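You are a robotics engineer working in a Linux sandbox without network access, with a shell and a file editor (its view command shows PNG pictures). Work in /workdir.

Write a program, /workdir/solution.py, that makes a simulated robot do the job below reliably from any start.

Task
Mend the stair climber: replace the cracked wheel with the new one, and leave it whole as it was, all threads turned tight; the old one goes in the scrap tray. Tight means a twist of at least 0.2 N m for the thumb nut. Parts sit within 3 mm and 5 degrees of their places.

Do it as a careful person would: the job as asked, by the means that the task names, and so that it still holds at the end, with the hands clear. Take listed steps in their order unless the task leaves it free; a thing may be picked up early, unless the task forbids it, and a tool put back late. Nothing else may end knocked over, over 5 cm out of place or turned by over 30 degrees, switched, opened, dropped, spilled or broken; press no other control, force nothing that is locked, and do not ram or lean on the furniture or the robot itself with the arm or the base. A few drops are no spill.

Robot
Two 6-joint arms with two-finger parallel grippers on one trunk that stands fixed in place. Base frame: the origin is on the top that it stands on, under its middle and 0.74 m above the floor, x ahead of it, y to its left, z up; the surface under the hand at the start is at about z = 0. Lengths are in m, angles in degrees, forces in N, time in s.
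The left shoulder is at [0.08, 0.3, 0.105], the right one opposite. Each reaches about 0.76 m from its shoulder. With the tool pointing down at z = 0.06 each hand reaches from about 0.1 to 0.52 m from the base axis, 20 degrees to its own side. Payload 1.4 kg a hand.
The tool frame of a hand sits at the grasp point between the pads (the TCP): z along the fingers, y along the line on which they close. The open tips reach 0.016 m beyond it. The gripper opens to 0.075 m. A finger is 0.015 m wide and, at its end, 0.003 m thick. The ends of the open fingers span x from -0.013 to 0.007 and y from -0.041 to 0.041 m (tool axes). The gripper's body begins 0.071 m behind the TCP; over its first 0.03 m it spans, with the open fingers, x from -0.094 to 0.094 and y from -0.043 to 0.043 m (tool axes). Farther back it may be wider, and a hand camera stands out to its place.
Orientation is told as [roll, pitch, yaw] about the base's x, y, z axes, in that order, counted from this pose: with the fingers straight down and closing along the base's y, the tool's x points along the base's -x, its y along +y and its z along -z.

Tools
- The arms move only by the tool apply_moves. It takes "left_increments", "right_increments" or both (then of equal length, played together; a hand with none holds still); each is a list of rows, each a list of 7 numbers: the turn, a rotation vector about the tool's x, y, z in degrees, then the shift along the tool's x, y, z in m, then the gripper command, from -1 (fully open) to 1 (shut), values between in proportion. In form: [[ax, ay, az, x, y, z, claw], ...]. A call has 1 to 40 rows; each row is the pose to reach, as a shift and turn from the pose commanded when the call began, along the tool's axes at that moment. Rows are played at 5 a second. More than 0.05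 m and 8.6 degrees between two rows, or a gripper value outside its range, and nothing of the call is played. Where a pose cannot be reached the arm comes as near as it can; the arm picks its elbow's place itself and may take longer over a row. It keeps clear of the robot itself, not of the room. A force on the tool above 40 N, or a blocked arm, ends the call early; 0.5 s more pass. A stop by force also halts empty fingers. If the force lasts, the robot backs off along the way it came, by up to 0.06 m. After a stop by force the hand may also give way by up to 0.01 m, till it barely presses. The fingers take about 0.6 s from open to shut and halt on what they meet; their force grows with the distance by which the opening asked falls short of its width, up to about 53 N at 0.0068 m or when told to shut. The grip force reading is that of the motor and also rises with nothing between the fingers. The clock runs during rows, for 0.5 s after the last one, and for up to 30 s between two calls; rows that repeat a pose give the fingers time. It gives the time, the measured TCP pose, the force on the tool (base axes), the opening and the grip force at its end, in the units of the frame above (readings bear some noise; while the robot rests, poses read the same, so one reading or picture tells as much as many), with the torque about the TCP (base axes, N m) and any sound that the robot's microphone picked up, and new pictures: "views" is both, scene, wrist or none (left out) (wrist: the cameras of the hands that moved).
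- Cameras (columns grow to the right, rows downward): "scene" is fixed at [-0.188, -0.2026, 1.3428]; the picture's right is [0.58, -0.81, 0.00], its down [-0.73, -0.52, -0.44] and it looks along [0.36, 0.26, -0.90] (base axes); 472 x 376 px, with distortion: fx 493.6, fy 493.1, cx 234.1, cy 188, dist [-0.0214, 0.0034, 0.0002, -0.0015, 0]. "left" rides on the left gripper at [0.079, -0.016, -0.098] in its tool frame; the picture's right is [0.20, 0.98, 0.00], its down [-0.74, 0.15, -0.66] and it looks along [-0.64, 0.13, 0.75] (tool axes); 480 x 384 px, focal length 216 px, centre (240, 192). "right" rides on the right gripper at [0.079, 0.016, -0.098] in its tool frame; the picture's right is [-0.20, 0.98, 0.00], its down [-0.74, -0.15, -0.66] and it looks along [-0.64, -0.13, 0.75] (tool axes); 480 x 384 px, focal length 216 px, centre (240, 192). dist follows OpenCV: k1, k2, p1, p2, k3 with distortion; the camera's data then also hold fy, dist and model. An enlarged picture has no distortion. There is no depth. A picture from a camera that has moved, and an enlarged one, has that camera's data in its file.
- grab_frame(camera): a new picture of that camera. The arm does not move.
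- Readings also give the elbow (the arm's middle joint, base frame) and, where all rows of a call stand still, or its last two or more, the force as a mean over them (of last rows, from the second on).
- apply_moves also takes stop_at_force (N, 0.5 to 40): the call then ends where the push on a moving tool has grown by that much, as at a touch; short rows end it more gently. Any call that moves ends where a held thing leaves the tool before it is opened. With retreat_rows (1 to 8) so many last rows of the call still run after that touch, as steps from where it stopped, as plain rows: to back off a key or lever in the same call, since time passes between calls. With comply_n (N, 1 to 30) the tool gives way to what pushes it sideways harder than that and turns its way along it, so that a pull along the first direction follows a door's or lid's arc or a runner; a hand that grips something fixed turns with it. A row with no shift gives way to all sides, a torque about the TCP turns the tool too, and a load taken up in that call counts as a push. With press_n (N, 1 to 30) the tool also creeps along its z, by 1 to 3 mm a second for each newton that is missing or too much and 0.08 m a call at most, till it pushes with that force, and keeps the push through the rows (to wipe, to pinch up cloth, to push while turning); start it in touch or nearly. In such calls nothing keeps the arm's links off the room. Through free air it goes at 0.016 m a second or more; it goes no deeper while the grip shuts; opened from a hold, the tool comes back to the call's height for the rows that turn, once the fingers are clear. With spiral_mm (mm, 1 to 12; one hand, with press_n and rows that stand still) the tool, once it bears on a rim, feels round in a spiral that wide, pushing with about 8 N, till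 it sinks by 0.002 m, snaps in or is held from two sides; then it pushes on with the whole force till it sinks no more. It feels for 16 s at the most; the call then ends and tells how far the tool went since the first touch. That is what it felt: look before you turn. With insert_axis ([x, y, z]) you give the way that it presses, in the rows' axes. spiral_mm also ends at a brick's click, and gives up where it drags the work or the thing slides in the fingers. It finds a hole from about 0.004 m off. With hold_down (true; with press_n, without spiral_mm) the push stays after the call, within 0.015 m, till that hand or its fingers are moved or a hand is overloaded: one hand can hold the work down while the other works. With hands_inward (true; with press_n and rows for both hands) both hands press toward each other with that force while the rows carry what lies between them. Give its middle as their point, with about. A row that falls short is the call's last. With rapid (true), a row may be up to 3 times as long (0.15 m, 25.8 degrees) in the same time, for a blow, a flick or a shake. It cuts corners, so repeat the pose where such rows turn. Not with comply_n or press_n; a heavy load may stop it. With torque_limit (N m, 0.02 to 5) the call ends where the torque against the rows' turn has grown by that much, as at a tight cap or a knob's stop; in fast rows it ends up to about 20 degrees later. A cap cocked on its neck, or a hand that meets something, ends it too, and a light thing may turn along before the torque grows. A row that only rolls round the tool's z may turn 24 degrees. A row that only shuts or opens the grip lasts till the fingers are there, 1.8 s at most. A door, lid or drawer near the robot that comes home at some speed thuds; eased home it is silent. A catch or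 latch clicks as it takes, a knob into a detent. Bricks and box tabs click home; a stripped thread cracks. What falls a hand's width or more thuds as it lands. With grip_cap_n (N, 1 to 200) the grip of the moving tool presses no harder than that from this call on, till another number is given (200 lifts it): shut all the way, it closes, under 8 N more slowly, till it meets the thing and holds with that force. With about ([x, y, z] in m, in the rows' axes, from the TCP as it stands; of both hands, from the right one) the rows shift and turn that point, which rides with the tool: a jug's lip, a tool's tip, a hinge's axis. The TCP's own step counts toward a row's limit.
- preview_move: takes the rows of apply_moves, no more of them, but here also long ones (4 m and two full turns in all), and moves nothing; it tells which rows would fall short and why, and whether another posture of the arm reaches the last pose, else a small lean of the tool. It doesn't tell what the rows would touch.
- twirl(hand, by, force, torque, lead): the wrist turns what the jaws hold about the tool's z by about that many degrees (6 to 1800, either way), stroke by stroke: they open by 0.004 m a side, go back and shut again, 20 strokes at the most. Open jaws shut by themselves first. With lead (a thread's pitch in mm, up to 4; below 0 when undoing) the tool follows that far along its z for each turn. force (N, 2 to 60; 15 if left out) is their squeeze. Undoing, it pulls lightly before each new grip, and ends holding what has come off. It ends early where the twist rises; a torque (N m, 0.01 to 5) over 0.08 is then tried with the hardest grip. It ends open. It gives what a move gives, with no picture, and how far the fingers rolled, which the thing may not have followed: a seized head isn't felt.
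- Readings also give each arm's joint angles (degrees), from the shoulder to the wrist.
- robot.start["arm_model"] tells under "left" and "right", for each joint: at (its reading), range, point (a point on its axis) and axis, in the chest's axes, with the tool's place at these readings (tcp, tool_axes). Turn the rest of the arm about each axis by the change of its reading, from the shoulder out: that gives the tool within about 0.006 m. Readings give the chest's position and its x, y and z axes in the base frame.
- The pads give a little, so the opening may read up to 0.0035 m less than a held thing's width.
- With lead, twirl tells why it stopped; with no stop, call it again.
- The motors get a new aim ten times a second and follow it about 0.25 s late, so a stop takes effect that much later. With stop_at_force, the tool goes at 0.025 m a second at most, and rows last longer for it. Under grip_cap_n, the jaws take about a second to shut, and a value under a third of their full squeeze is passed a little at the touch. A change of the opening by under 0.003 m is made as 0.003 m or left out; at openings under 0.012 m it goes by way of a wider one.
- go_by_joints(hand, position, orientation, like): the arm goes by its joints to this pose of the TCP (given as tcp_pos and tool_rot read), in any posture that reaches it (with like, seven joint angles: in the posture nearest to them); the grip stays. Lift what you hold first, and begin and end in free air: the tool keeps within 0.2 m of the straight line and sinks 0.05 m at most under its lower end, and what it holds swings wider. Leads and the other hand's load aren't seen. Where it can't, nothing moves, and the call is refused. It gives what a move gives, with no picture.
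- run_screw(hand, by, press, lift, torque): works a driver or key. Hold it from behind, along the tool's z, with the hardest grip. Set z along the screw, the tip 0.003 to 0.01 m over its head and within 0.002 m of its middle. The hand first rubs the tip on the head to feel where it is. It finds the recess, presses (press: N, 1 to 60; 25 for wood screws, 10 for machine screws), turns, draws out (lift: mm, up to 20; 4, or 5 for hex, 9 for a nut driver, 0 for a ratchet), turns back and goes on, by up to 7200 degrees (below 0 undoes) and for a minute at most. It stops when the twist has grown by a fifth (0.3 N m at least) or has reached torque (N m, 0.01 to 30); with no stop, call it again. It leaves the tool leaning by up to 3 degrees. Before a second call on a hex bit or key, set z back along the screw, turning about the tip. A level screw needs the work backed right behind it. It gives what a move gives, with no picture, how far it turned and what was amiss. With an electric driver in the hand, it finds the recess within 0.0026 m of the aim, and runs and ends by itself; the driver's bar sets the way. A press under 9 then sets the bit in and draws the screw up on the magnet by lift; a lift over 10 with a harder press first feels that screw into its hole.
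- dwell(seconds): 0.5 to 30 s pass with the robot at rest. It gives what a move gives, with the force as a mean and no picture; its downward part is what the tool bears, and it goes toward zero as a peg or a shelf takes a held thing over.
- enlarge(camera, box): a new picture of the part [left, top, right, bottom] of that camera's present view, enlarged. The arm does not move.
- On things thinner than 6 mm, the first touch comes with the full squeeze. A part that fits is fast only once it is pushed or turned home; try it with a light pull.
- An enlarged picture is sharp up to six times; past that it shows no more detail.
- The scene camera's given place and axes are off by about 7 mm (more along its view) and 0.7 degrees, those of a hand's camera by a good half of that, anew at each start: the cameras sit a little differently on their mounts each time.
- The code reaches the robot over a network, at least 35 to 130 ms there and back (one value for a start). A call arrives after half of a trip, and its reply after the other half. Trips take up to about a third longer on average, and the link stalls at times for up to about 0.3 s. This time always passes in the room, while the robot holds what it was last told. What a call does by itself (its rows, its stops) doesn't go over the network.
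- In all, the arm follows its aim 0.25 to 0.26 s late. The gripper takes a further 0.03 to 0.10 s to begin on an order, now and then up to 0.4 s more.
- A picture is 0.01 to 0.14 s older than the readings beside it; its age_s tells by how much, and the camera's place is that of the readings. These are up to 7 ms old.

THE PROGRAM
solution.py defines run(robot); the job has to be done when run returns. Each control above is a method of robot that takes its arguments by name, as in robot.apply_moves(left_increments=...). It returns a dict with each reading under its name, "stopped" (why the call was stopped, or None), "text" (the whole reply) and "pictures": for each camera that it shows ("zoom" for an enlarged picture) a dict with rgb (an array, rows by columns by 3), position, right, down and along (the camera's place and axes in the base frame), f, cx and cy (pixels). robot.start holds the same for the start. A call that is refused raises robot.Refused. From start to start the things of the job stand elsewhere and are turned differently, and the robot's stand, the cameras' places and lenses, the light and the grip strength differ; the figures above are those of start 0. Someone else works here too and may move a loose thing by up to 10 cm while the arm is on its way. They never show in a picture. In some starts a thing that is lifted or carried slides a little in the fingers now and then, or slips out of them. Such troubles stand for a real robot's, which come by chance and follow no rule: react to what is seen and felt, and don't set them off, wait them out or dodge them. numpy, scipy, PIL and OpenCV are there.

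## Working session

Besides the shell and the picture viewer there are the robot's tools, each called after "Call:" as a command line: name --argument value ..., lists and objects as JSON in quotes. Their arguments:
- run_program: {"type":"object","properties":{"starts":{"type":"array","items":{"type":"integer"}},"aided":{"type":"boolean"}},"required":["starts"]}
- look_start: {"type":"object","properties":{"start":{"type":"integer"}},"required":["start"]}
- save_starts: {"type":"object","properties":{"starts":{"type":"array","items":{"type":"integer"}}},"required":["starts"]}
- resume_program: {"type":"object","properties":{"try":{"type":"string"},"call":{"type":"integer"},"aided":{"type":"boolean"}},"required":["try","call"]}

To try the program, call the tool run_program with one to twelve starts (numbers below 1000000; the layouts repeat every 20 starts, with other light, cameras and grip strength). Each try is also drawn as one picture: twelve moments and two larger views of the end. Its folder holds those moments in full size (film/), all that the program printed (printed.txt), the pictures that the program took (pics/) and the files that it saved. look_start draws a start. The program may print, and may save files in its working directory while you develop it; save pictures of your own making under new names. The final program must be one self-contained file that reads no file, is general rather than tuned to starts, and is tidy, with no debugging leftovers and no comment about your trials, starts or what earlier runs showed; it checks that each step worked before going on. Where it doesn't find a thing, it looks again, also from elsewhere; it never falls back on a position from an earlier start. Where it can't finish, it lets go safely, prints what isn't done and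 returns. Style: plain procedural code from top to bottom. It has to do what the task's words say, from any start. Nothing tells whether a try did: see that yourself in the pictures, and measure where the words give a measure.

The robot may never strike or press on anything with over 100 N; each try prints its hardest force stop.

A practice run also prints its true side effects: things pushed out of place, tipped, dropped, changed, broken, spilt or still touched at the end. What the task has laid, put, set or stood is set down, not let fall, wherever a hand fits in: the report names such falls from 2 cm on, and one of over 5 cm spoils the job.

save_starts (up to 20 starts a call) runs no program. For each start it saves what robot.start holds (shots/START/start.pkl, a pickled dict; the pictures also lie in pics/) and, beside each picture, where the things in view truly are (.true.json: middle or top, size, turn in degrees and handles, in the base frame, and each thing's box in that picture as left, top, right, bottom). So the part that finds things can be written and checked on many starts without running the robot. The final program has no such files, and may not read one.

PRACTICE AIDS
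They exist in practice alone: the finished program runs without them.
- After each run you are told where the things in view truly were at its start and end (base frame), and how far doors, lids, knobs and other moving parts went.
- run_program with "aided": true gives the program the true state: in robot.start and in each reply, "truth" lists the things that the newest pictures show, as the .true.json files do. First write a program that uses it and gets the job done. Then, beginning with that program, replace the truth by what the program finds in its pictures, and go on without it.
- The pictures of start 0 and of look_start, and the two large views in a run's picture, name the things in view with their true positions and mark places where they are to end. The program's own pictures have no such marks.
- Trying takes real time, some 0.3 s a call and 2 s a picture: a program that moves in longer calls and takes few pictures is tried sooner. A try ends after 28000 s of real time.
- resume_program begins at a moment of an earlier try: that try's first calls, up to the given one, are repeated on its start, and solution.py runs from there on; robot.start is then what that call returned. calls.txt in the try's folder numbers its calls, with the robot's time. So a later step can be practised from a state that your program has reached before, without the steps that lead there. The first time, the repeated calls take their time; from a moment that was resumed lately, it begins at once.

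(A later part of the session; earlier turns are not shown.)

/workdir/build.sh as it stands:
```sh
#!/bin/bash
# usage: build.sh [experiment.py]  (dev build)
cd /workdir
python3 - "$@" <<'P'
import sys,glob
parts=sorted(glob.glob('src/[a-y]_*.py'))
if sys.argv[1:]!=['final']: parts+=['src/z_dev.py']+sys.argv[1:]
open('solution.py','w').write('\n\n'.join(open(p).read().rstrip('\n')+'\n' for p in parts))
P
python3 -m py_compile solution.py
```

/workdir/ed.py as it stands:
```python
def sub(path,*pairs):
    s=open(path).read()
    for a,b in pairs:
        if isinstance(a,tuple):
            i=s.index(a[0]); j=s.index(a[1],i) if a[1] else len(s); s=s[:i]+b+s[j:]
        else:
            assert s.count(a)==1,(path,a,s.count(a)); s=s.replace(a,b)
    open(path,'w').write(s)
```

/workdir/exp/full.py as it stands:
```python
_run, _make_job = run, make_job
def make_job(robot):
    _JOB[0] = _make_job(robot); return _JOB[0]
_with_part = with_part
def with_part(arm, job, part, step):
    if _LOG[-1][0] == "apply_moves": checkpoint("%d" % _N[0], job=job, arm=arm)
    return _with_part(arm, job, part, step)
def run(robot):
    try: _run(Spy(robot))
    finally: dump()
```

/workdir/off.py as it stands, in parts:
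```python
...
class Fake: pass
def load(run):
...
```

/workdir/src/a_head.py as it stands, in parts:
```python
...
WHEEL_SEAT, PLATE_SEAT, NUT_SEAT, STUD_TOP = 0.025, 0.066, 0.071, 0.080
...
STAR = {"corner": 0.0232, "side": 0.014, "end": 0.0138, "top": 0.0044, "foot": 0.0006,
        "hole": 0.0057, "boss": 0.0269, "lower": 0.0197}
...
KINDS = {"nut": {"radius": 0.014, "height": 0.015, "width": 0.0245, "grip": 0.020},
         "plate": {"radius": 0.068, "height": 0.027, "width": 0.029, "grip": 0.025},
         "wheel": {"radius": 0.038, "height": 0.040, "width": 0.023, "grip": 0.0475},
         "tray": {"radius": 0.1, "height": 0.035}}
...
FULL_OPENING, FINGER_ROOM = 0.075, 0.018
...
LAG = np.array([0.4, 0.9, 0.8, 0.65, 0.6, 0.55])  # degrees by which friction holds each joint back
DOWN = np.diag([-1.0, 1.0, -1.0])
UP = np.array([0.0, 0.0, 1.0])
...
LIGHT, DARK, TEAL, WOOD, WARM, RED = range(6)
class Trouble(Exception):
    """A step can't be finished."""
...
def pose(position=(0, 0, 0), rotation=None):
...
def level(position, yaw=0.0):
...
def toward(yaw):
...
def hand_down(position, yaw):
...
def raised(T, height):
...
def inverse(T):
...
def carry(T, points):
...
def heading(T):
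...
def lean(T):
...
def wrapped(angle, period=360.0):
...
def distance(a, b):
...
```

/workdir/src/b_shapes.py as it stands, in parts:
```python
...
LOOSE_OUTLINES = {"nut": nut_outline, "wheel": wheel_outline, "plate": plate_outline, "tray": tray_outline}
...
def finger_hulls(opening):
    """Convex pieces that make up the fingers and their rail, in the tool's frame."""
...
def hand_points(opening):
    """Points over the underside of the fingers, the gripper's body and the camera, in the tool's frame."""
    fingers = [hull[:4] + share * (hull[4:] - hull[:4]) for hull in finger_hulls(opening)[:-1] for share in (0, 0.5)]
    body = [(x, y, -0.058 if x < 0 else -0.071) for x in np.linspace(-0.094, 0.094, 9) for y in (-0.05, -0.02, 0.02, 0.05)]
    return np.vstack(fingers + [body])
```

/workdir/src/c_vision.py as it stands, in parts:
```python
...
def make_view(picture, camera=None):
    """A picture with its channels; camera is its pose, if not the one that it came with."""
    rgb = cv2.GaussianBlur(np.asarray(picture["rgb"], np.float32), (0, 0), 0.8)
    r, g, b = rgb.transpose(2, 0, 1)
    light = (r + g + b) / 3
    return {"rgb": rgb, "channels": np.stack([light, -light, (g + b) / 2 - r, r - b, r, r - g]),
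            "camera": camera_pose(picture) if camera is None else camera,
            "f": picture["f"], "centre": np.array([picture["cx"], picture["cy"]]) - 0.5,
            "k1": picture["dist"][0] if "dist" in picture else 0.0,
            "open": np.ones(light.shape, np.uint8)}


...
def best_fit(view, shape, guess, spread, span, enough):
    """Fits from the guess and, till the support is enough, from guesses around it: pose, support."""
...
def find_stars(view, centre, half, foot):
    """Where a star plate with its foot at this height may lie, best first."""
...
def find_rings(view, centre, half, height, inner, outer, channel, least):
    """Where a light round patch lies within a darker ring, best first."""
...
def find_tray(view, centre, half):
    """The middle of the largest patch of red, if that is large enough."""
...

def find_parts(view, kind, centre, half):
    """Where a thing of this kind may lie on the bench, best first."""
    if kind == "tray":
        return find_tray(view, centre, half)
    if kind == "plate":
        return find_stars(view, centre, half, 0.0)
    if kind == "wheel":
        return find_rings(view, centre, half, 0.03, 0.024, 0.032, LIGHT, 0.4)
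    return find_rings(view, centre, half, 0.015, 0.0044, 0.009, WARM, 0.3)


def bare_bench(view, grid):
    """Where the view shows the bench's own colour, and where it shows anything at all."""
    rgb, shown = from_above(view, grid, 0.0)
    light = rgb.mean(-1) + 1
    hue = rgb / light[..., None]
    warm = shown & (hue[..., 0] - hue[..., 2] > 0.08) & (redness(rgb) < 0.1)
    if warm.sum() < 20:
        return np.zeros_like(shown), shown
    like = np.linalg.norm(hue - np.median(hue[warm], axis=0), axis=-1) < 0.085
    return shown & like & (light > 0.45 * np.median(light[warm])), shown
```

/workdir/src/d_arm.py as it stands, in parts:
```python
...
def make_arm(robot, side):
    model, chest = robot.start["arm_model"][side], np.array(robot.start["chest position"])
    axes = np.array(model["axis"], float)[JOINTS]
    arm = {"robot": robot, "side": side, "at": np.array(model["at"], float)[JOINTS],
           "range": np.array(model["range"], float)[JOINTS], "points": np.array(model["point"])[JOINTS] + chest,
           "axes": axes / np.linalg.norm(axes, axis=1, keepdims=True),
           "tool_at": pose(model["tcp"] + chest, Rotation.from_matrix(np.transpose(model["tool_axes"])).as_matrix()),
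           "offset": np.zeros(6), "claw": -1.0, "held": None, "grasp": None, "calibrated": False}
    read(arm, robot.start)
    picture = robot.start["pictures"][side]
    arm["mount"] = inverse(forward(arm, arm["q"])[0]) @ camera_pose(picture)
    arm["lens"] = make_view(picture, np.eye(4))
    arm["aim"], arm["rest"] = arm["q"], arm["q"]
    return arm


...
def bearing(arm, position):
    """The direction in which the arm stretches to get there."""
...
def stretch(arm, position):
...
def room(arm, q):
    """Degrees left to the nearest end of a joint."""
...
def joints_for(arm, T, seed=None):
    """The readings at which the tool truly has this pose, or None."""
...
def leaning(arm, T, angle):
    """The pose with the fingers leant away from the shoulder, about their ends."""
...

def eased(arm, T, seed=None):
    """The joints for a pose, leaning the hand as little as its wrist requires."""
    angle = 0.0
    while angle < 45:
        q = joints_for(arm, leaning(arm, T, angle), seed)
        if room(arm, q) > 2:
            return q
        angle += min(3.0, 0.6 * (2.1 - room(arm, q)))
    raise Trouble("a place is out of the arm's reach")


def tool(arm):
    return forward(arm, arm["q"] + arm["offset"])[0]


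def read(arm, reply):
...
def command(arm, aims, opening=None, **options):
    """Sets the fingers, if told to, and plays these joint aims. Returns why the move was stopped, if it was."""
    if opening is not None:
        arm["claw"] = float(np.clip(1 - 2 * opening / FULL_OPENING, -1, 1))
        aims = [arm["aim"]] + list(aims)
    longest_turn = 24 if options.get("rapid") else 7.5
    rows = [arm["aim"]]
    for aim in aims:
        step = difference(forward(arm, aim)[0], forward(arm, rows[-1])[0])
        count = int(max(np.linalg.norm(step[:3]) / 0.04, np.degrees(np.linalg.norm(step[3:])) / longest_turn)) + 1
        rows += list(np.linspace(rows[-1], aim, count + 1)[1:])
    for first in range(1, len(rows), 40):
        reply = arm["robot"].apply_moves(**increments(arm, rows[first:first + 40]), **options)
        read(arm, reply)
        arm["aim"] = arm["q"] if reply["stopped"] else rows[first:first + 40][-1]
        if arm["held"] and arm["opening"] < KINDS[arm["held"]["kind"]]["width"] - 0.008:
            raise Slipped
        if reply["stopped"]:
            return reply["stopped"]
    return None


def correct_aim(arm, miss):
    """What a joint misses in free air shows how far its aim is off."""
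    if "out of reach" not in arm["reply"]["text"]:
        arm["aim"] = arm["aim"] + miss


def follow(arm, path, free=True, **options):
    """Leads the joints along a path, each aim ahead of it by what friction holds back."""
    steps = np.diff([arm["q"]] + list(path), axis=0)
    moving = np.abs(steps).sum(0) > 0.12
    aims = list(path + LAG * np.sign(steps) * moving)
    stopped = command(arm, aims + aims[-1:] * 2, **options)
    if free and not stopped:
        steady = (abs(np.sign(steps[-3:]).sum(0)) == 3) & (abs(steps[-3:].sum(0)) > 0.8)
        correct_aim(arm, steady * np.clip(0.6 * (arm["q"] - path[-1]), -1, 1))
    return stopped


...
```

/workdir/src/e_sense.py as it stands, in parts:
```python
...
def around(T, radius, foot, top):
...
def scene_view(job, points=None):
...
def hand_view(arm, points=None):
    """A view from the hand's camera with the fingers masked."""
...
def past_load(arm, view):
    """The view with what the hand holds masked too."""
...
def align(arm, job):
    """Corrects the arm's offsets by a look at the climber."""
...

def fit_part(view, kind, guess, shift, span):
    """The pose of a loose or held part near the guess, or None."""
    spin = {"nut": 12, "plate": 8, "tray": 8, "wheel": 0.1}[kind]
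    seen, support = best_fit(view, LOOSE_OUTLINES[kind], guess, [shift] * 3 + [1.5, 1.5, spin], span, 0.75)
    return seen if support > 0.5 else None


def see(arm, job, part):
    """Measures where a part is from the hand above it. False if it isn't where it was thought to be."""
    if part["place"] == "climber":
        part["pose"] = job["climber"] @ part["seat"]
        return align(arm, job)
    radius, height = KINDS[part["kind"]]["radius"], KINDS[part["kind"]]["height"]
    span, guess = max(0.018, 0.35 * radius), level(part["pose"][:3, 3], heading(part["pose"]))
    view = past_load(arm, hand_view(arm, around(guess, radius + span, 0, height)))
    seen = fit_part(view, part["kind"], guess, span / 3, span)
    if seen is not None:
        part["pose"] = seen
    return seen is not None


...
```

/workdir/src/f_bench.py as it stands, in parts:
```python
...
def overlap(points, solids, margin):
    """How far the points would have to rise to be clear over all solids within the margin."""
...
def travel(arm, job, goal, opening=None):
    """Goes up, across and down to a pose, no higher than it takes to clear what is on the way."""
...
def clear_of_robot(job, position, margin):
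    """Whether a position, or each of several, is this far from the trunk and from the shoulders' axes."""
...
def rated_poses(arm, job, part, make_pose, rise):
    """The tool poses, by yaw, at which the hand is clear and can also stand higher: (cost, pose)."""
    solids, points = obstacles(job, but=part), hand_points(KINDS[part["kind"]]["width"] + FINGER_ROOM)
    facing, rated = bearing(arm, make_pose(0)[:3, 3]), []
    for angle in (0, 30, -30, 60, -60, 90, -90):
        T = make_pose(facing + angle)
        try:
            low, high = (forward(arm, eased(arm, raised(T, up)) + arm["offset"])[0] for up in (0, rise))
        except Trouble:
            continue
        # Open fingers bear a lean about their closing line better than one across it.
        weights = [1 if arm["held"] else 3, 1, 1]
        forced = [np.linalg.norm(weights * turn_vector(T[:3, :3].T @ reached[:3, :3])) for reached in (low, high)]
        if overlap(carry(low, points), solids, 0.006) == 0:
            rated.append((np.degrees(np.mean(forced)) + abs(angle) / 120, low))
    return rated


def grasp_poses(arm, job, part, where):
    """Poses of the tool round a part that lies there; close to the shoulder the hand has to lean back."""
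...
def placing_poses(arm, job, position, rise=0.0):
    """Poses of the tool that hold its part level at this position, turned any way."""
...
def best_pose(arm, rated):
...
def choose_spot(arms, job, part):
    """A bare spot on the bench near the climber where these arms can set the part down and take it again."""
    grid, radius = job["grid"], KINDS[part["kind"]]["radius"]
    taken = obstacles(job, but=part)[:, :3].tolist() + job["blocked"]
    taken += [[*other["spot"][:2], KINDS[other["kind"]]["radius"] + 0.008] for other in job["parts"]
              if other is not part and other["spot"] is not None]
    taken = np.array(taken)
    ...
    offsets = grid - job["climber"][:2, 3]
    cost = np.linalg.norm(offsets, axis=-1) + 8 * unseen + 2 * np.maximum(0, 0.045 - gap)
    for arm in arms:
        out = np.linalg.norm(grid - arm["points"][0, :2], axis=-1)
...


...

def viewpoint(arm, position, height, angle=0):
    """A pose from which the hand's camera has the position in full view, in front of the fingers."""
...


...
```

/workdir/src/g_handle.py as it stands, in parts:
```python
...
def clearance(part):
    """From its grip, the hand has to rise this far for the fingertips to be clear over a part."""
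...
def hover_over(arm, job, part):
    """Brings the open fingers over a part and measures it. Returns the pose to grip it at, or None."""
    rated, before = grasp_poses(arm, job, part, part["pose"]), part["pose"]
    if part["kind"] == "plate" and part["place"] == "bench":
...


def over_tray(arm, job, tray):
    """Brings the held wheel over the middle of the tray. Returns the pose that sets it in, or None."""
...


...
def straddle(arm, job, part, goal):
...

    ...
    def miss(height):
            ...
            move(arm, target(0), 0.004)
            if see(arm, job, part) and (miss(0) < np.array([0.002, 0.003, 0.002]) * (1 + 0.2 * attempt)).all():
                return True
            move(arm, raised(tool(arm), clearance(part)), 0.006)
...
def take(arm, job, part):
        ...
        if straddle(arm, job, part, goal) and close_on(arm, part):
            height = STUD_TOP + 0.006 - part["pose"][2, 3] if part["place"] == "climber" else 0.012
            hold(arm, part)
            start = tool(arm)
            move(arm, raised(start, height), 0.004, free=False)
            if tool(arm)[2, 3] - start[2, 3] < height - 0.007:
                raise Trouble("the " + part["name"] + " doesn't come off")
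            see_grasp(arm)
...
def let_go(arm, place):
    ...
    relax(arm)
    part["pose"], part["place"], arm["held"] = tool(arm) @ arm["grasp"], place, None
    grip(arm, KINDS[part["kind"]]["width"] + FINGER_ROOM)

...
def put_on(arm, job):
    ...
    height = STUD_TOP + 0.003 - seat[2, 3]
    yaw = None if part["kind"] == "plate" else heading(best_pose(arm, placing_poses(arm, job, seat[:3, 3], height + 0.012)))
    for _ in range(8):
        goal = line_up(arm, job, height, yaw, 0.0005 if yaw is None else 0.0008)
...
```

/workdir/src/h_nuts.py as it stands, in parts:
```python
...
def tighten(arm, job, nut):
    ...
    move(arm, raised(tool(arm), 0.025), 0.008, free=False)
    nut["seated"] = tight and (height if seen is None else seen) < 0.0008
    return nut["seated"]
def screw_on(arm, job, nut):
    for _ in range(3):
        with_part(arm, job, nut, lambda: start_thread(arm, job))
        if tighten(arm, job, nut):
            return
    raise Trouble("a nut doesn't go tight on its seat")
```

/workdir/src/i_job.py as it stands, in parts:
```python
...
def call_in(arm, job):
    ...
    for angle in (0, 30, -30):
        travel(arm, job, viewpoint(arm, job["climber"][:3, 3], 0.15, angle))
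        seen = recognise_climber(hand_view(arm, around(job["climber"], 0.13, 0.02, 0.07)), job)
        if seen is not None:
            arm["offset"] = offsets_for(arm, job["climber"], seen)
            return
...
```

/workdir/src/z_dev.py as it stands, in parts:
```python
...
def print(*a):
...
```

```bash
cd /workdir && cp -r src src_022 && cat > t.py <<'E'
from ed import sub
sub('src/b_shapes.py',
(('    fingers = [hull[:4] + share','    body = '),'''    fingers = np.vstack([hull[:4] + share * (hull[4:] - hull[:4]) for hull in finger_hulls(opening)[:-1] for share in (0, 0.5)])
    fingers[fingers[:, 0] < 0, 0] -= 0.007
'''),
('np.vstack(fingers + [body])','np.vstack([fingers, body])'))
sub('src/c_vision.py',
('r - b, r, r - g])','r - b, r, 200 * (r - g) / (r + 20)])'))
sub('src/d_arm.py',
('''    read(arm, robot.start)
''','''    arm["range"][2, 0] = LEAST_BEND
    read(arm, robot.start)
'''),
(('def eased(','def tool('),'''def eased(arm, T, seed=None):
    """The joints for a pose, leaning the hand as little as the arm requires."""
    def joints(angle):
        return joints_for(arm, leaning(arm, T, angle), seed)

    least = next((angle for angle in range(0, 49, 4) if room(arm, joints(angle)) > 2), None)
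    if least is None:
        raise Trouble("a place is out of the arm's reach")
    for step in (2, 1, 0.5, 0.25, 0.12, 0.06):
        if least > 0 and room(arm, joints(least - step)) > 2:
            least -= step
    return joints(least)


'''),
('''        arm["aim"] = arm["q"] if reply["stopped"] else rows[first:first + 40][-1]
''','''        arm["aim"] = rows[first:first + 40][-1]
        if reply["stopped"] or (fell_short(arm) and np.abs(arm["aim"] - arm["q"]).max() > 8):
            arm["aim"] = arm["q"]
'''),
(('def correct_aim(','def follow('),'''def fell_short(arm):
    return "out of reach" in arm["reply"]["text"]


def bears(arm):
    """Whether the tool meets more force than the joints' friction accounts for."""
    return np.linalg.norm(arm["reply"][arm["side"] + "_force"]) > 15


def correct_aim(arm, miss):
    """What a joint misses in free air shows how far its aim is off."""
    if not fell_short(arm) and not bears(arm):
        arm["aim"] = arm["aim"] + miss


'''))
sub('src/a_head.py',
('''DOWN = np''','''LEAST_BEND = 38.0  # degrees; with a straighter elbow the arm no longer follows its rows well
DOWN = np'''))
sub('src/f_bench.py',
('''        if overlap(carry(low, points), solids, 0.006) == 0:
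            rated.append((np.degrees(np.mean(forced)) + abs(angle) / 120, low))
''','''        crowding = sum(overlap(carry(low, points), solids, margin) > 0 for margin in (0.004, 0.008, 0.012, 0.016, 0.02))
        if crowding < 5:
            rated.append((np.degrees(np.mean(forced)) + abs(angle) / 120 + 3 * crowding, low))
'''),
('2 * np.maximum(0, 0.045 - gap)','2 * np.maximum(0, 0.055 - gap)'))
sub('src/g_handle.py',
(('    rated, before = grasp_poses','def over_tray('),'''    for _ in range(3):
        rated, before = grasp_poses(arm, job, part, part["pose"]), part["pose"]
        if part["kind"] == "plate" and part["place"] == "bench":
            # The plate goes back the way round that it was, so the wrist has to be at ease over its seat too.
            needed = heading(job["climber"]) - heading(before) - bearing(arm, job["climber"][:3, 3])
            rated = [(cost + abs(wrapped(heading(T) + needed)) / 60, T) for cost, T in rated]
        goal = best_pose(arm, rated)
        if goal is None:
            break
        travel(arm, job, raised(goal, clearance(part) + 0.008), KINDS[part["kind"]]["width"] + FINGER_ROOM)
        if not see(arm, job, part):
            break
        if distance(part["pose"][:3, 3], before[:3, 3]) < 0.008:
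            return pose(part["pose"][:3, 3] - before[:3, 3]) @ goal
    return None


'''),
('''            if see(arm, job, part) and (miss(0) < np.array([0.002, 0.003, 0.002]) * (1 + 0.2 * attempt)).all():
''','''            allowed = np.array([0.002, 0.003, 0.002]) * (1 + 0.2 * attempt)
            if not bears(arm) and see(arm, job, part) and (miss(0) < allowed).all():
'''),
('''            height = STUD_TOP + 0.006 - part["pose"][2, 3] if part["place"] == "climber" else 0.012
''','''            height = STUD_TOP + 0.008 - part["pose"][2, 3] if part["place"] == "climber" else 0.014
'''),
('''            if tool(arm)[2, 3] - start[2, 3] < height - 0.007:
                raise''','''            if tool(arm)[2, 3] - start[2, 3] < height / 2 - 0.004:
                raise'''))
sub('src/h_nuts.py',('else seen) < 0.0008','else seen) < 0.0015'))
E
python3 t.py; grep -n "doesn't come off" -B12 runs/022_start113/log.txt | cut -c1-260 | tail -22
```

```text
232-[168 t610]       fit 1.00 [-0.5  -0.2   0.86] [-0.2  -0.03  0.13]
233-[168 t610]   align  True off [-0.07  0.32 -0.64 -2.45  1.42 -0.02] | tcp [257.19 -20.    88.28] yaw -58.5 lean 1.2 w 41.3 F [3.7, -4.9, 1.3] Mz -0.02 
234-[168 t610]   see cracked wheel True | tcp [257.19 -20.    88.28] yaw -58.5 lean 1.2 w 41.3 F [3.7, -4.9, 1.3] Mz -0.02 
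235-[170 t615]   settle   | tcp [258.78 -21.35  87.81] yaw -58.3 lean 0.5 w 41.3 F [1.1, 0.0, 1.2] Mz 0.01 
236-[171 t616]       fit 1.00 [ 0.41 -0.32 -0.65] [ 0.02 -0.07 -0.04]
237-[171 t616]   align  True off [-0.09  0.22 -0.62 -2.34  1.35 -0.01] | tcp [258.51 -20.99  88.47] yaw -58.2 lean 0.5 w 41.3 F [1.1, 0.0, 1.2] Mz 0.01 
238-[171 t616]   see cracked wheel True | tcp [258.51 -20.99  88.47] yaw -58.2 lean 0.5 w 41.3 F [1.1, 0.0, 1.2] Mz 0.01 
239-[173 t618]       fit 0.99 [-0.05 -0.24  0.08] [-0.08  0.12  0.12]
240-[173 t618]   align  True off [-0.01  0.17 -0.52 -2.4   1.49 -0.04] | tcp [257.95 -20.12  72.69] yaw -58.2 lean 0.3 w 41.3 F [0.8, 0.4, 4.6] Mz 0.01 
241-[173 t618]   see cracked wheel True | tcp [257.95 -20.12  72.69] yaw -58.2 lean 0.3 w 41.3 F [0.8, 0.4, 4.6] Mz 0.01 
242-[173 t618]   straddle cracked wheel True | tcp [257.95 -20.12  72.69] yaw -58.2 lean 0.3 w 41.3 F [0.8, 0.4, 4.6] Mz 0.01 
243-[174 t619]   close_on cracked wheel True | tcp [257.95 -20.12  72.99] yaw -58.2 lean 0.3 w 22.6 F [-0.5, 0.3, 5.3] Mz 0.0 
244:Stopped: the cracked wheel doesn't come off
```

```bash
cd /workdir && python3 - <<'E'
import json,glob,numpy as np
d=json.load(open(glob.glob('shots/0/pics/*scene*.true.json')[0]))
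print(type(d), (d.keys() if isinstance(d,dict) else ''))
L=d if isinstance(d,list) else d[list(d)[0]]
for t in L: print({k:v for k,v in t.items() if k not in('box',)})
E
ls runs | grep -E "start(11|6)$"
```

```text
<class 'dict'> dict_keys(['time_s', 'things'])
020_start11
020_start6Traceback (most recent call last):
  File "<stdin>", line 5, in <module>
TypeError: 'float' object is not iterable
```

View /workdir/start0/pics/000_scene.png

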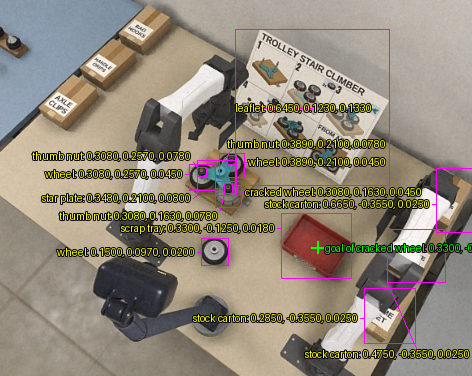

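```bash
cd /workdir && python3 - <<'E'
import json,glob,numpy as np
for s in range(20):
    L=json.load(open(glob.glob('shots/%d/pics/*scene*.true.json'%s)[0]))['things']
    if s==0:
        for t in L: print({k:v for k,v in t.items() if k not in('box',)})
    p=[t for t in L if t['name']=='star plate']; 
    if not p: continue
    p=p[0]; y=np.radians(p['yaw']); R=np.array([[np.cos(y),np.sin(y)],[-np.sin(y),np.cos(y)]])
    print(s,np.round(p['centre'][:2],2),p['yaw'],[(t['name'][:5],np.round(R@(np.array(t['centre'][:2])-p['centre'][:2]),2).tolist()) for t in L if t['name'] in('leaflet','stock carton','scrap tray') or (t['name']=='wheel' and t['centre'][2]<0.03)])
E
```

```text
{'name': 'wheel', 'centre': [0.15, 0.097, 0.02], 'size': [0.076, 0.076, 0.04], 'yaw': 31.0, 'tilt': 0, 'foot_top_z': [0.0, 0.04]}
{'name': 'wheel', 'centre': [0.389, 0.21, 0.045], 'size': [0.076, 0.076, 0.04], 'yaw': -90.0, 'tilt': 0, 'foot_top_z': [0.025, 0.065]}
{'name': 'wheel', 'centre': [0.308, 0.257, 0.045], 'size': [0.076, 0.076, 0.04], 'yaw': -90.0, 'tilt': 0, 'foot_top_z': [0.025, 0.065]}
{'name': 'star plate', 'centre': [0.348, 0.21, 0.08], 'size': [0.122, 0.108, 0.027], 'yaw': -90.0, 'tilt': 0, 'foot_top_z': [0.066, 0.093]}
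{'name': 'thumb nut', 'centre': [0.389, 0.21, 0.078], 'size': [0.026, 0.026, 0.015], 'yaw': -90.0, 'tilt': 0, 'foot_top_z': [0.071, 0.086]}
{'name': 'thumb nut', 'centre': [0.308, 0.257, 0.078], 'size': [0.026, 0.026, 0.015], 'yaw': -90.0, 'tilt': 0, 'foot_top_z': [0.071, 0.086]}
{'name': 'thumb nut', 'centre': [0.308, 0.163, 0.078], 'size': [0.026, 0.026, 0.015], 'yaw': -90.0, 'tilt': 0, 'foot_top_z': [0.071, 0.086]}
{'name': 'cracked wheel', 'centre': [0.308, 0.163, 0.045], 'size': [0.076, 0.076, 0.04], 'yaw': -90.0, 'tilt': 0, 'foot_top_z': [0.025, 0.065]}
{'name': 'scrap tray', 'top': [0.33, -0.125, 0.004], 'size': [0.148, 0.108], 'yaw': -90.0}
{'name': 'stock carton', 'centre': [0.475, -0.355, 0.025], 'size': [0.1, 0.16, 0.05], 'yaw': -89.0, 'tilt': 0, 'foot_top_z': [0.0, 0.05]}
{'name': 'stock carton', 'centre': [0.285, -0.355, 0.025], 'size': [0.1, 0.16, 0.05], 'yaw': -91.0, 'tilt': 0, 'foot_top_z': [0.0, 0.05]}
{'name': 'scrap tray', 'centre': [0.33, -0.125, 0.018], 'size': [0.16, 0.12, 0.035], 'yaw': -90.0, 'tilt': 0, 'foot_top_z': [0.0, 0.035]}
{'name': 'stock carton', 'centre': [0.665, -0.355, 0.025], 'size': [0.1, 0.16, 0.05], 'yaw': -91.0, 'tilt': 0, 'foot_top_z': [0.0, 0.05]}
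{'name': 'leaflet', 'centre': [0.645, 0.123, 0.133], 'size': [0.42, 0.193, 0.265], 'yaw': -91.0, 'tilt': 0, 'foot_top_z': [0.0, 0.265]}Traceback (most recent call last):
  File "<stdin>", line 9, in <module>
KeyError: 'centre'
```

```bash
cd /workdir && python3 - <<'E'
import json,glob,numpy as np
for s in range(20):
    L=[t for t in json.load(open(glob.glob('shots/%d/pics/*scene*.true.json'%s)[0]))['things'] if 'centre' in t]
    p=[t for t in L if t['name']=='star plate']; 
    if not p: continue
    p=p[0]; y=np.radians(p['yaw']+90); R=np.array([[np.cos(y),np.sin(y)],[-np.sin(y),np.cos(y)]])
    c=np.array(p['centre'][:2])-0.013*R[0]
    print(s,np.round(c,2),p['yaw']+90,' '.join('%s%s'%(t['name'][:2],np.round(100*R@(np.array(t['centre'][:2])-c)).astype(int).tolist()) for t in L if t['name'] in('leaflet','stock carton','scrap tray') or (t['name']=='wheel' and t['centre'][2]<0.03)))
E
```

```text
0 [0.34 0.21] 0.0 wh[-18, -11] st[14, -56] st[-5, -56] sc[0, -34] st[33, -56] le[31, -9]
1 [ 0.28 -0.09] 0.0 wh[-9, -15] st[14, 56] sc[0, -34] st[-5, 56] st[33, 56] le[28, 5] st[14, -57] st[-5, -57]
2 [ 0.34 -0.09] 0.0 wh[-8, -15] sc[0, -34] st[14, 56] st[-5, 56] le[28, -7] st[33, 56] st[14, -57] st[-5, -57]
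3 [0.34 0.21] 0.0 wh[-20, -12] st[14, -56] st[-5, -56] le[24, 11] sc[0, -34] st[33, -56]
4 [ 0.34 -0.09] 0.0 wh[-6, -18] sc[0, -34] st[14, 56] st[-5, 56] le[26, 4] st[33, 56] st[14, -57] st[-5, -57]
5 [ 0.34 -0.09] 0.0 wh[-7, -15] sc[0, -34] st[14, 56] st[-5, 56] st[33, 56] le[25, 9] st[14, -57] st[-5, -57]
6 [ 0.34 -0.09] 0.0 wh[-15, -15] sc[0, -34] st[14, 56] st[-5, 56] le[25, 14] st[33, 56] st[14, -57] st[-5, -57]
7 [ 0.28 -0.09] 0.0 wh[6, -16] st[14, 56] sc[0, -34] st[-5, 56] st[33, 56] le[30, 9] st[14, -57] st[-5, -57] st[33, -57]
8 [ 0.34 -0.09] 0.0 wh[7, -18] sc[0, -34] st[14, 56] st[-5, 56] le[29, -4] st[33, 56] st[14, -57] st[-5, -57]
9 [ 0.28 -0.09] 0.0 wh[6, -18] st[14, 56] sc[0, -34] st[-5, 56] st[33, 56] le[28, 7] st[14, -57] st[-5, -57] st[33, -57]
10 [ 0.34 -0.09] 0.0 wh[-5, -16] sc[0, -34] st[14, 56] st[-5, 56] le[26, 12] st[33, 56] st[14, -57] st[-5, -57]
11 [ 0.34 -0.14] 0.0 wh[6, -16] st[14, 56] st[-5, 56] sc[0, -34] st[33, 56] le[30, 8] st[14, -56] st[-5, -56]
12 [ 0.34 -0.14] 0.0 wh[-9, -18] st[14, 56] st[-5, 56] sc[0, -34] le[24, 2] st[33, 56] st[14, -56] st[-5, -56]
13 [0.23 0.03] 45.0 wh[9, -14] sc[-1, -34] st[-5, -56] st[33, 56] st[14, 56] st[14, -56] le[29, -8]
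14 [ 0.34 -0.09] 0.0 wh[-1, -17] sc[0, -34] st[14, 56] st[-5, 56] le[23, 2] st[33, 56] st[14, -57] st[-5, -57]
15 [ 0.34 -0.09] 0.0 wh[-21, -7] sc[0, -34] st[14, 56] st[-5, 56] le[29, -2] st[33, 56] st[14, -57] st[-5, -57]
16 [ 0.34 -0.14] 0.0 wh[4, -17] st[14, 56] st[-5, 56] sc[0, -34] le[30, -3] st[33, 56] st[14, -56] st[-5, -56]
17 [ 0.34 -0.09] 0.0 wh[-14, -11] sc[0, -34] st[14, 56] st[-5, 56] le[22, 0] st[33, 56] st[14, -57] st[-5, -57]
18 [ 0.34 -0.14] 0.0 wh[-19, -7] st[14, 56] st[-5, 56] sc[0, -34] st[33, 56] le[31, 14] st[14, -56] st[-5, -56]
19 [ 0.28 -0.09] 0.0 wh[-3, -18] le[24, -11] st[14, 56] sc[0, -34] st[-5, 56] st[33, 56] st[14, -57] st[-5, -57]
```

```bash
cd /workdir && cat > t.py <<'E'
from ed import sub
sub('src/c_vision.py',
(('def find_parts(','def bare_bench('),'''def find_parts(view, kind, centre, half, foot):
    """Where a thing of this kind may lie with its foot at about this height, best first."""
    if kind == "tray":
        return find_tray(view, centre, half)
    if kind == "plate":
        return find_stars(view, centre, half, foot)
    height, *ring = (0.03, 0.024, 0.032, LIGHT, 0.4) if kind == "wheel" else (0.015, 0.0044, 0.009, WARM, 0.3)
    return [raised(T, foot) for T in find_rings(view, centre, half, foot + height, *ring)]


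'''))
sub('src/e_sense.py',
(('def fit_part(','def see('),'''def fit_part(view, kind, guess, shift, span, tilt=1.5):
    """The pose of a loose or held part near the guess, or None."""
    spin = {"nut": 12, "plate": 8, "tray": 8, "wheel": 0.1}[kind]
    spread = [shift, shift, 0.004 if kind == "tray" else shift, tilt, tilt, spin]
    seen, support = best_fit(view, LOOSE_OUTLINES[kind], guess, spread, span, 0.75)
    return seen if support > 0.5 else None


def view_of(arm, kind, T, margin):
    return past_load(arm, hand_view(arm, around(T, KINDS[kind]["radius"] + margin, 0, KINDS[kind]["height"])))


'''),
(('    radius, height = KINDS[part["kind"]]["radius"], KINDS','    if seen is not None:\n        part["pose"]'),'''    span = max(0.018, 0.35 * KINDS[part["kind"]]["radius"])
    seen = fit_part(view_of(arm, part["kind"], part["pose"], span), part["kind"], part["pose"], span / 3, span)
'''))
sub('src/f_bench.py',
(('def viewpoint(',None),'''def viewpoint(arm, job, position, angle=0):
    """A pose as near over the position as is safe, from which the hand's camera has it in view."""
    for share in np.linspace(1, 0, 21):
        point = job["climber"][:3, 3] + share * (position - job["climber"][:3, 3]) * [1, 1, 0]
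        if clear_of_robot(job, point, 0.19) and stretch(arm, point) < 0.42 and carry(inverse(job["climber"]), point)[0] < 0.06:
            break
    return hand_down(point + UP * 0.15, bearing(arm, point) + angle)


def is_other_part(job, part, T, view=None):
    """Whether a known part of the same kind is at this pose or, in a view, in line with it."""
    others = [job["climber"] @ other["seat"] if other["place"] == "climber" else other["pose"]
              for other in job["parts"] if other is not part and other["kind"] == part["kind"] and other["place"] != "hand"]
    if part["kind"] == "plate" and view is None:
        others.append(raised(job["climber"], STAR["lower"]))
    middle = UP * KINDS[part["kind"]]["height"] * 0.8
    gaps = np.array([carry(other, middle) - carry(T, middle) for other in others if other is not None]).reshape(-1, 3)
    if view is not None:
        ray = carry(T, middle) - view["camera"][:3, 3]
        gaps = np.cross(gaps, ray / np.linalg.norm(ray))
    return (np.linalg.norm(gaps, axis=1) < 0.016).any()


def sightings(view, job, part, centre, half, foot=0.0):
    """Places in the view where the part may lie."""
    return [T for T in find_parts(view, part["kind"], centre, half, foot)
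            if clear_of_robot(job, T[:3, 3], 0.09) and not is_other_part(job, part, T, view)][:3]


def places_to_look(job, part):
    """Yields where a lost part was, where the scene camera sees its like, then places round about."""
    last = job["climber"][:3, 3] if part["pose"] is None else part["pose"][:3, 3]
    yield last
    for half in (0.2, 0.5):
        for T in sightings(scene_view(job, around(pose(last), half, 0, 0)), job, part, last, half):
            yield T[:3, 3]
    for reach, count in ((0.1, 5), (0.22, 8)):
        for k in range(count):
            yield last + reach * toward(360 * k / count)


def search(arm, job, part):
    """Yields the poses at which the hand's camera makes out a lost part, on the bench or on the climber."""
    kind = part["kind"]
    for place in places_to_look(job, part):
        travel(arm, job, viewpoint(arm, job, place))
        if distance(tool(arm)[:3, 3], job["climber"][:3, 3]) < 0.1:
            align(arm, job)
        view = past_load(arm, hand_view(arm))
        for foot in (0.0, 0.025, 0.05, 0.075):
            for guess in sightings(view, job, part, place, 0.18, foot):
                if foot == 0 or distance(guess[:3, 3], job["climber"][:3, 3]) < 0.13:
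                    seen = fit_part(view_of(arm, kind, guess, 0.015), kind, guess, 0.012, 0.008, 1.5 if kind == "tray" else 10)
                    if seen is not None and not is_other_part(job, part, seen):
                        yield seen
'''))
sub('src/g_handle.py',
('''            if tool(arm)[2, 3] - start[2, 3] < height / 2 - 0.004:
''','''            if bears(arm) and tool(arm)[2, 3] - start[2, 3] < height / 2:
'''),
('''    part["pose"], part["place"], arm["held"] = tool(arm) @ arm["grasp"], place, None
''','''    T = tool(arm) @ arm["grasp"]
    part["pose"], part["place"], arm["held"] = level(T[:3, 3], heading(T)), place, None
'''),
('''    yaw = None if part["kind"] == "plate" else heading(best_pose(arm, placing_poses(arm, job, seat[:3, 3], height + 0.012)))
''','''    best = best_pose(arm, placing_poses(arm, job, seat[:3, 3], height + 0.012))
    if best is None:
        raise Trouble("the hand has no room to put the " + part["name"] + " on")
    yaw = None if part["kind"] == "plate" else heading(best)
'''))
sub('src/i_job.py',('viewpoint(arm, job["climber"][:3, 3], 0.15, angle)','viewpoint(arm, job, job["climber"][:3, 3], angle)'))
E
python3 t.py && ./build.sh exp/full.py && cat exp/full.py | head -3; ls exp
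```

```text
_run, _make_job = run, make_job
def make_job(robot):
    _JOB[0] = _make_job(robot); return _JOB[0]
common.py
e1.py
e2.py
e3.py
e4.py
e5.py
e6.py
e7.py
full.py
nutlib.py
```

```bash
cd /workdir && cat > t.py <<'E'
from ed import sub
sub('src/f_bench.py',
(('def places_to_look(',None),'''def make_out(arm, job, part, place):
    """Yields the poses near this one at which the hand's camera makes out the part, on the bench or on the climber."""
    kind, view = part["kind"], past_load(arm, hand_view(arm))
    guesses = [T for foot in (0.0, 0.025, 0.05, 0.075) for T in sightings(view, job, part, place[:3, 3], 0.18, foot)
               if foot == 0 or distance(T[:3, 3], job["climber"][:3, 3]) < 0.13]
    for guess in guesses + [place]:
        seen = fit_part(view_of(arm, kind, guess, 0.02), kind, guess, 0.012, 0.015, 1.5 if kind == "tray" else 10)
        if seen is not None and not is_other_part(job, part, seen):
            yield seen


def search(arm, job, part):
    """Yields where a lost part is, looking where it was, where the scene camera sees its like, and round about."""
    last = job["climber"] if part["pose"] is None else part["pose"]
    places = [pose(reach * toward(360 * k / count)) @ last
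              for reach, count in ((0.0, 1), (0.1, 5), (0.22, 8)) for k in range(count)]
    half, hints = min(0.5, 14 * KINDS[part["kind"]]["radius"]), []
    while places:
        place = places.pop(0)
        travel(arm, job, viewpoint(arm, job, place[:3, 3]))
        if distance(tool(arm)[:3, 3], job["climber"][:3, 3]) < 0.1:
            align(arm, job)
        yield from list(make_out(arm, job, part, place))
        for T in sightings(scene_view(job, around(place, half, 0, 0)), job, part, place[:3, 3], half)[::-1]:
            if len(hints) < 12 and all(distance(T[:3, 3], hint[:3, 3]) > 0.02 for hint in hints):
                hints.append(T)
                places.insert(0, T)
'''))
E
python3 t.py && ./build.sh exp/full.py && cat > t2.py <<'E'
from off import *
import time
for s in (0,3,13,2,18,7):
    r=Fake(); r.start=pickle.load(open('shots/%d/start.pkl'%s,'rb'))
    job=make_job(r)
    L=[t for t in json.load(open(glob.glob('shots/%d/pics/*scene*.true.json'%s)[0]))['things'] if 'centre' in t]
    p=[t for t in L if t['name']=='star plate'][0]; y=p['yaw']+90
    job['climber']=level(np.r_[p['centre'][:2],0]-0.013*toward(y),y)
    tr=[t for t in L if t['name']=='scrap tray'][0]; job['tray']['pose']=level((*tr['centre'][:2],0),tr['yaw'])
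    w=[t for t in L if t['name']=='wheel' and t['centre'][2]<0.03][0]; job['spare']['pose']=level((*w['centre'][:2],0))
    arm=min(job['arms'],key=lambda a:stretch(a,job['climber'][:3,3]))
    t=time.time()
    print(s,arm['side'],'spare',np.round(stretch(arm,job['spare']['pose'][:3,3]),3),sorted(round(c,1) for c,_ in grasp_poses(arm,job,job['spare'],job['spare']['pose']))[:5])
    print('  plate',sorted(round(c,1) for c,_ in grasp_poses(arm,job,job['plate'],job['climber']@job['plate']['seat'])))
    job['plate']['place']='hand'
    for n in job['nuts']: n['place']='hand'
    for wh in job['wheels']: print('  wheel',sorted(round(c,1) for c,_ in grasp_poses(arm,job,wh,job['climber']@wh['seat'])))
    arm['held']=job['wheels'][0]; arm['grasp']=inverse(hand_down(UP*0.0475,0))
    print('  tray',np.round(stretch(arm,job['tray']['pose'][:3,3]),3),[(round(c,1),round(lean(T),1)) for c,T in placing_poses(arm,job,job['tray']['pose'][:3,3])], round(time.time()-t,1))
E
python3 t2.py
```

```text
0 left spare 0.222 [np.float64(0.0), np.float64(0.3), np.float64(0.3), np.float64(0.5), np.float64(0.5)]
  plate [np.float64(6.0), np.float64(6.3), np.float64(6.5), np.float64(6.5), np.float64(6.8), np.float64(9.3), np.float64(9.8)]
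  wheel [np.float64(3.0), np.float64(3.3), np.float64(3.3), np.float64(3.5), np.float64(3.5), np.float64(3.8), np.float64(3.8)]
  wheel [np.float64(3.0), np.float64(3.3), np.float64(3.3), np.float64(3.5), np.float64(3.5), np.float64(3.8), np.float64(3.8)]
  wheel [np.float64(3.0), np.float64(3.3), np.float64(3.3), np.float64(3.5), np.float64(3.5), np.float64(3.8), np.float64(3.8)]
  tray 0.503 [(np.float64(13.6), np.float64(13.6)), (np.float64(12.6), np.float64(12.3)), (np.float64(12.6), np.float64(12.3)), (np.float64(9.3), np.float64(8.8)), (np.float64(9.3), np.float64(8.8)), (np.float64(4.6), np.float64(3.8)), (np.float64(4.6), np.float64(3.8))] 0.5
3 left spare 0.219 [np.float64(0.0), np.float64(0.3), np.float64(0.3), np.float64(0.5), np.float64(0.5)]
  plate [np.float64(6.0), np.float64(6.3), np.float64(6.5), np.float64(6.5), np.float64(6.8), np.float64(9.3), np.float64(9.8)]
  wheel [np.float64(3.0), np.float64(3.3), np.float64(3.3), np.float64(3.5), np.float64(3.5), np.float64(3.8), np.float64(3.8)]
  wheel [np.float64(3.0), np.float64(3.3), np.float64(3.3), np.float64(3.5), np.float64(3.5), np.float64(3.8), np.float64(3.8)]
  wheel [np.float64(3.0), np.float64(3.3), np.float64(3.3), np.float64(3.5), np.float64(3.5), np.float64(3.8), np.float64(3.8)]
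  tray 0.504 [(np.float64(13.6), np.float64(13.6)), (np.float64(12.6), np.float64(12.3)), (np.float64(12.6), np.float64(12.3)), (np.float64(9.3), np.float64(8.8)), (np.float64(9.3), np.float64(8.8)), (np.float64(4.6), np.float64(3.9)), (np.float64(4.6), np.float64(3.9))] 0.5
13 left spare 0.455 [np.float64(0.5), np.float64(0.5), np.float64(0.8), np.float64(0.8), np.float64(2.5)]
  plate [np.float64(6.0), np.float64(6.3), np.float64(6.5), np.float64(6.5), np.float64(6.8), np.float64(9.3), np.float64(9.8)]
  wheel [np.float64(3.0), np.float64(3.3), np.float64(3.3), np.float64(3.5), np.float64(3.5), np.float64(3.8), np.float64(3.8)]
  wheel [np.float64(3.0), np.float64(3.3), np.float64(3.3), np.float64(3.5), np.float64(3.5), np.float64(3.8), np.float64(3.8)]
  wheel [np.float64(3.0), np.float64(3.3), np.float64(3.3), np.float64(3.5), np.float64(3.5), np.float64(3.8), np.float64(3.8)]
  tray 0.649 [(np.float64(44.8), np.float64(44.8)), (np.float64(43.9), np.float64(43.7)), (np.float64(43.9), np.float64(43.7)), (np.float64(43.9), np.float64(40.4)), (np.float64(40.9), np.float64(40.4)), (np.float64(36.4), np.float64(35.6)), (np.float64(36.4), np.float64(35.6))] 1.2
2 right spare 0.204 [np.float64(0.0), np.float64(0.3), np.float64(0.3), np.float64(0.5), np.float64(0.5)]
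  plate [np.float64(6.0), np.float64(6.3), np.float64(6.5), np.float64(6.5), np.float64(6.8), np.float64(9.3), np.float64(9.8)]
  wheel [np.float64(3.0), np.float64(3.3), np.float64(3.3), np.float64(3.5), np.float64(3.5), np.float64(3.8), np.float64(3.8)]
  wheel [np.float64(3.0), np.float64(3.3), np.float64(3.3), np.float64(3.5), np.float64(3.5), np.float64(3.8), np.float64(3.8)]
  wheel [np.float64(3.0), np.float64(3.3), np.float64(3.3), np.float64(3.5), np.float64(3.5), np.float64(3.8), np.float64(3.8)]
  tray 0.298 [(np.float64(0.0), np.float64(0.0)), (np.float64(0.3), np.float64(0.0)), (np.float64(0.3), np.float64(0.0)), (np.float64(0.5), np.float64(0.0)), (np.float64(0.5), np.float64(0.0)), (np.float64(0.8), np.float64(0.0)), (np.float64(0.8), np.float64(0.0))] 0.2
18 right spare 0.126 [np.float64(0.0), np.float64(0.3), np.float64(0.3), np.float64(0.5), np.float64(0.5)]
  plate [np.float64(6.0), np.float64(6.3), np.float64(6.5), np.float64(6.5), np.float64(6.8), np.float64(9.3), np.float64(9.8)]
  wheel [np.float64(3.0), np.float64(3.3), np.float64(3.3), np.float64(3.5), np.float64(3.5), np.float64(3.8), np.float64(3.8)]
  wheel [np.float64(3.0), np.float64(3.3), np.float64(3.3), np.float64(3.5), np.float64(3.5), np.float64(3.8), np.float64(3.8)]
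  wheel [np.float64(3.0), np.float64(3.3), np.float64(3.3), np.float64(3.5), np.float64(3.5), np.float64(3.8), np.float64(3.8)]
  tray 0.322 [(np.float64(0.0), np.float64(0.0)), (np.float64(0.3), np.float64(0.0)), (np.float64(0.3), np.float64(0.0)), (np.float64(0.5), np.float64(0.0)), (np.float64(0.5), np.float64(0.0)), (np.float64(0.8), np.float64(0.0)), (np.float64(0.8), np.float64(0.0))] 0.4
7 right spare 0.29 [np.float64(0.0), np.float64(0.3), np.float64(0.3), np.float64(0.5), np.float64(0.5)]
  plate [np.float64(6.0), np.float64(6.3), np.float64(6.5), np.float64(6.5), np.float64(6.8), np.float64(9.3), np.float64(9.8)]
  wheel [np.float64(3.0), np.float64(3.3), np.float64(3.3), np.float64(3.5), np.float64(3.5), np.float64(3.8), np.float64(3.8)]
  wheel [np.float64(3.0), np.float64(3.3), np.float64(3.3), np.float64(3.5), np.float64(3.5), np.float64(3.8), np.float64(3.8)]
  wheel [np.float64(3.0), np.float64(3.3), np.float64(3.3), np.float64(3.5), np.float64(3.5), np.float64(3.8), np.float64(3.8)]
  tray 0.253 [(np.float64(0.0), np.float64(0.0)), (np.float64(0.3), np.float64(0.0)), (np.float64(0.3), np.float64(0.0)), (np.float64(0.5), np.float64(0.0)), (np.float64(0.5), np.float64(0.0)), (np.float64(0.8), np.float64(0.0)), (np.float64(0.8), np.float64(0.0))] 0.2
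```

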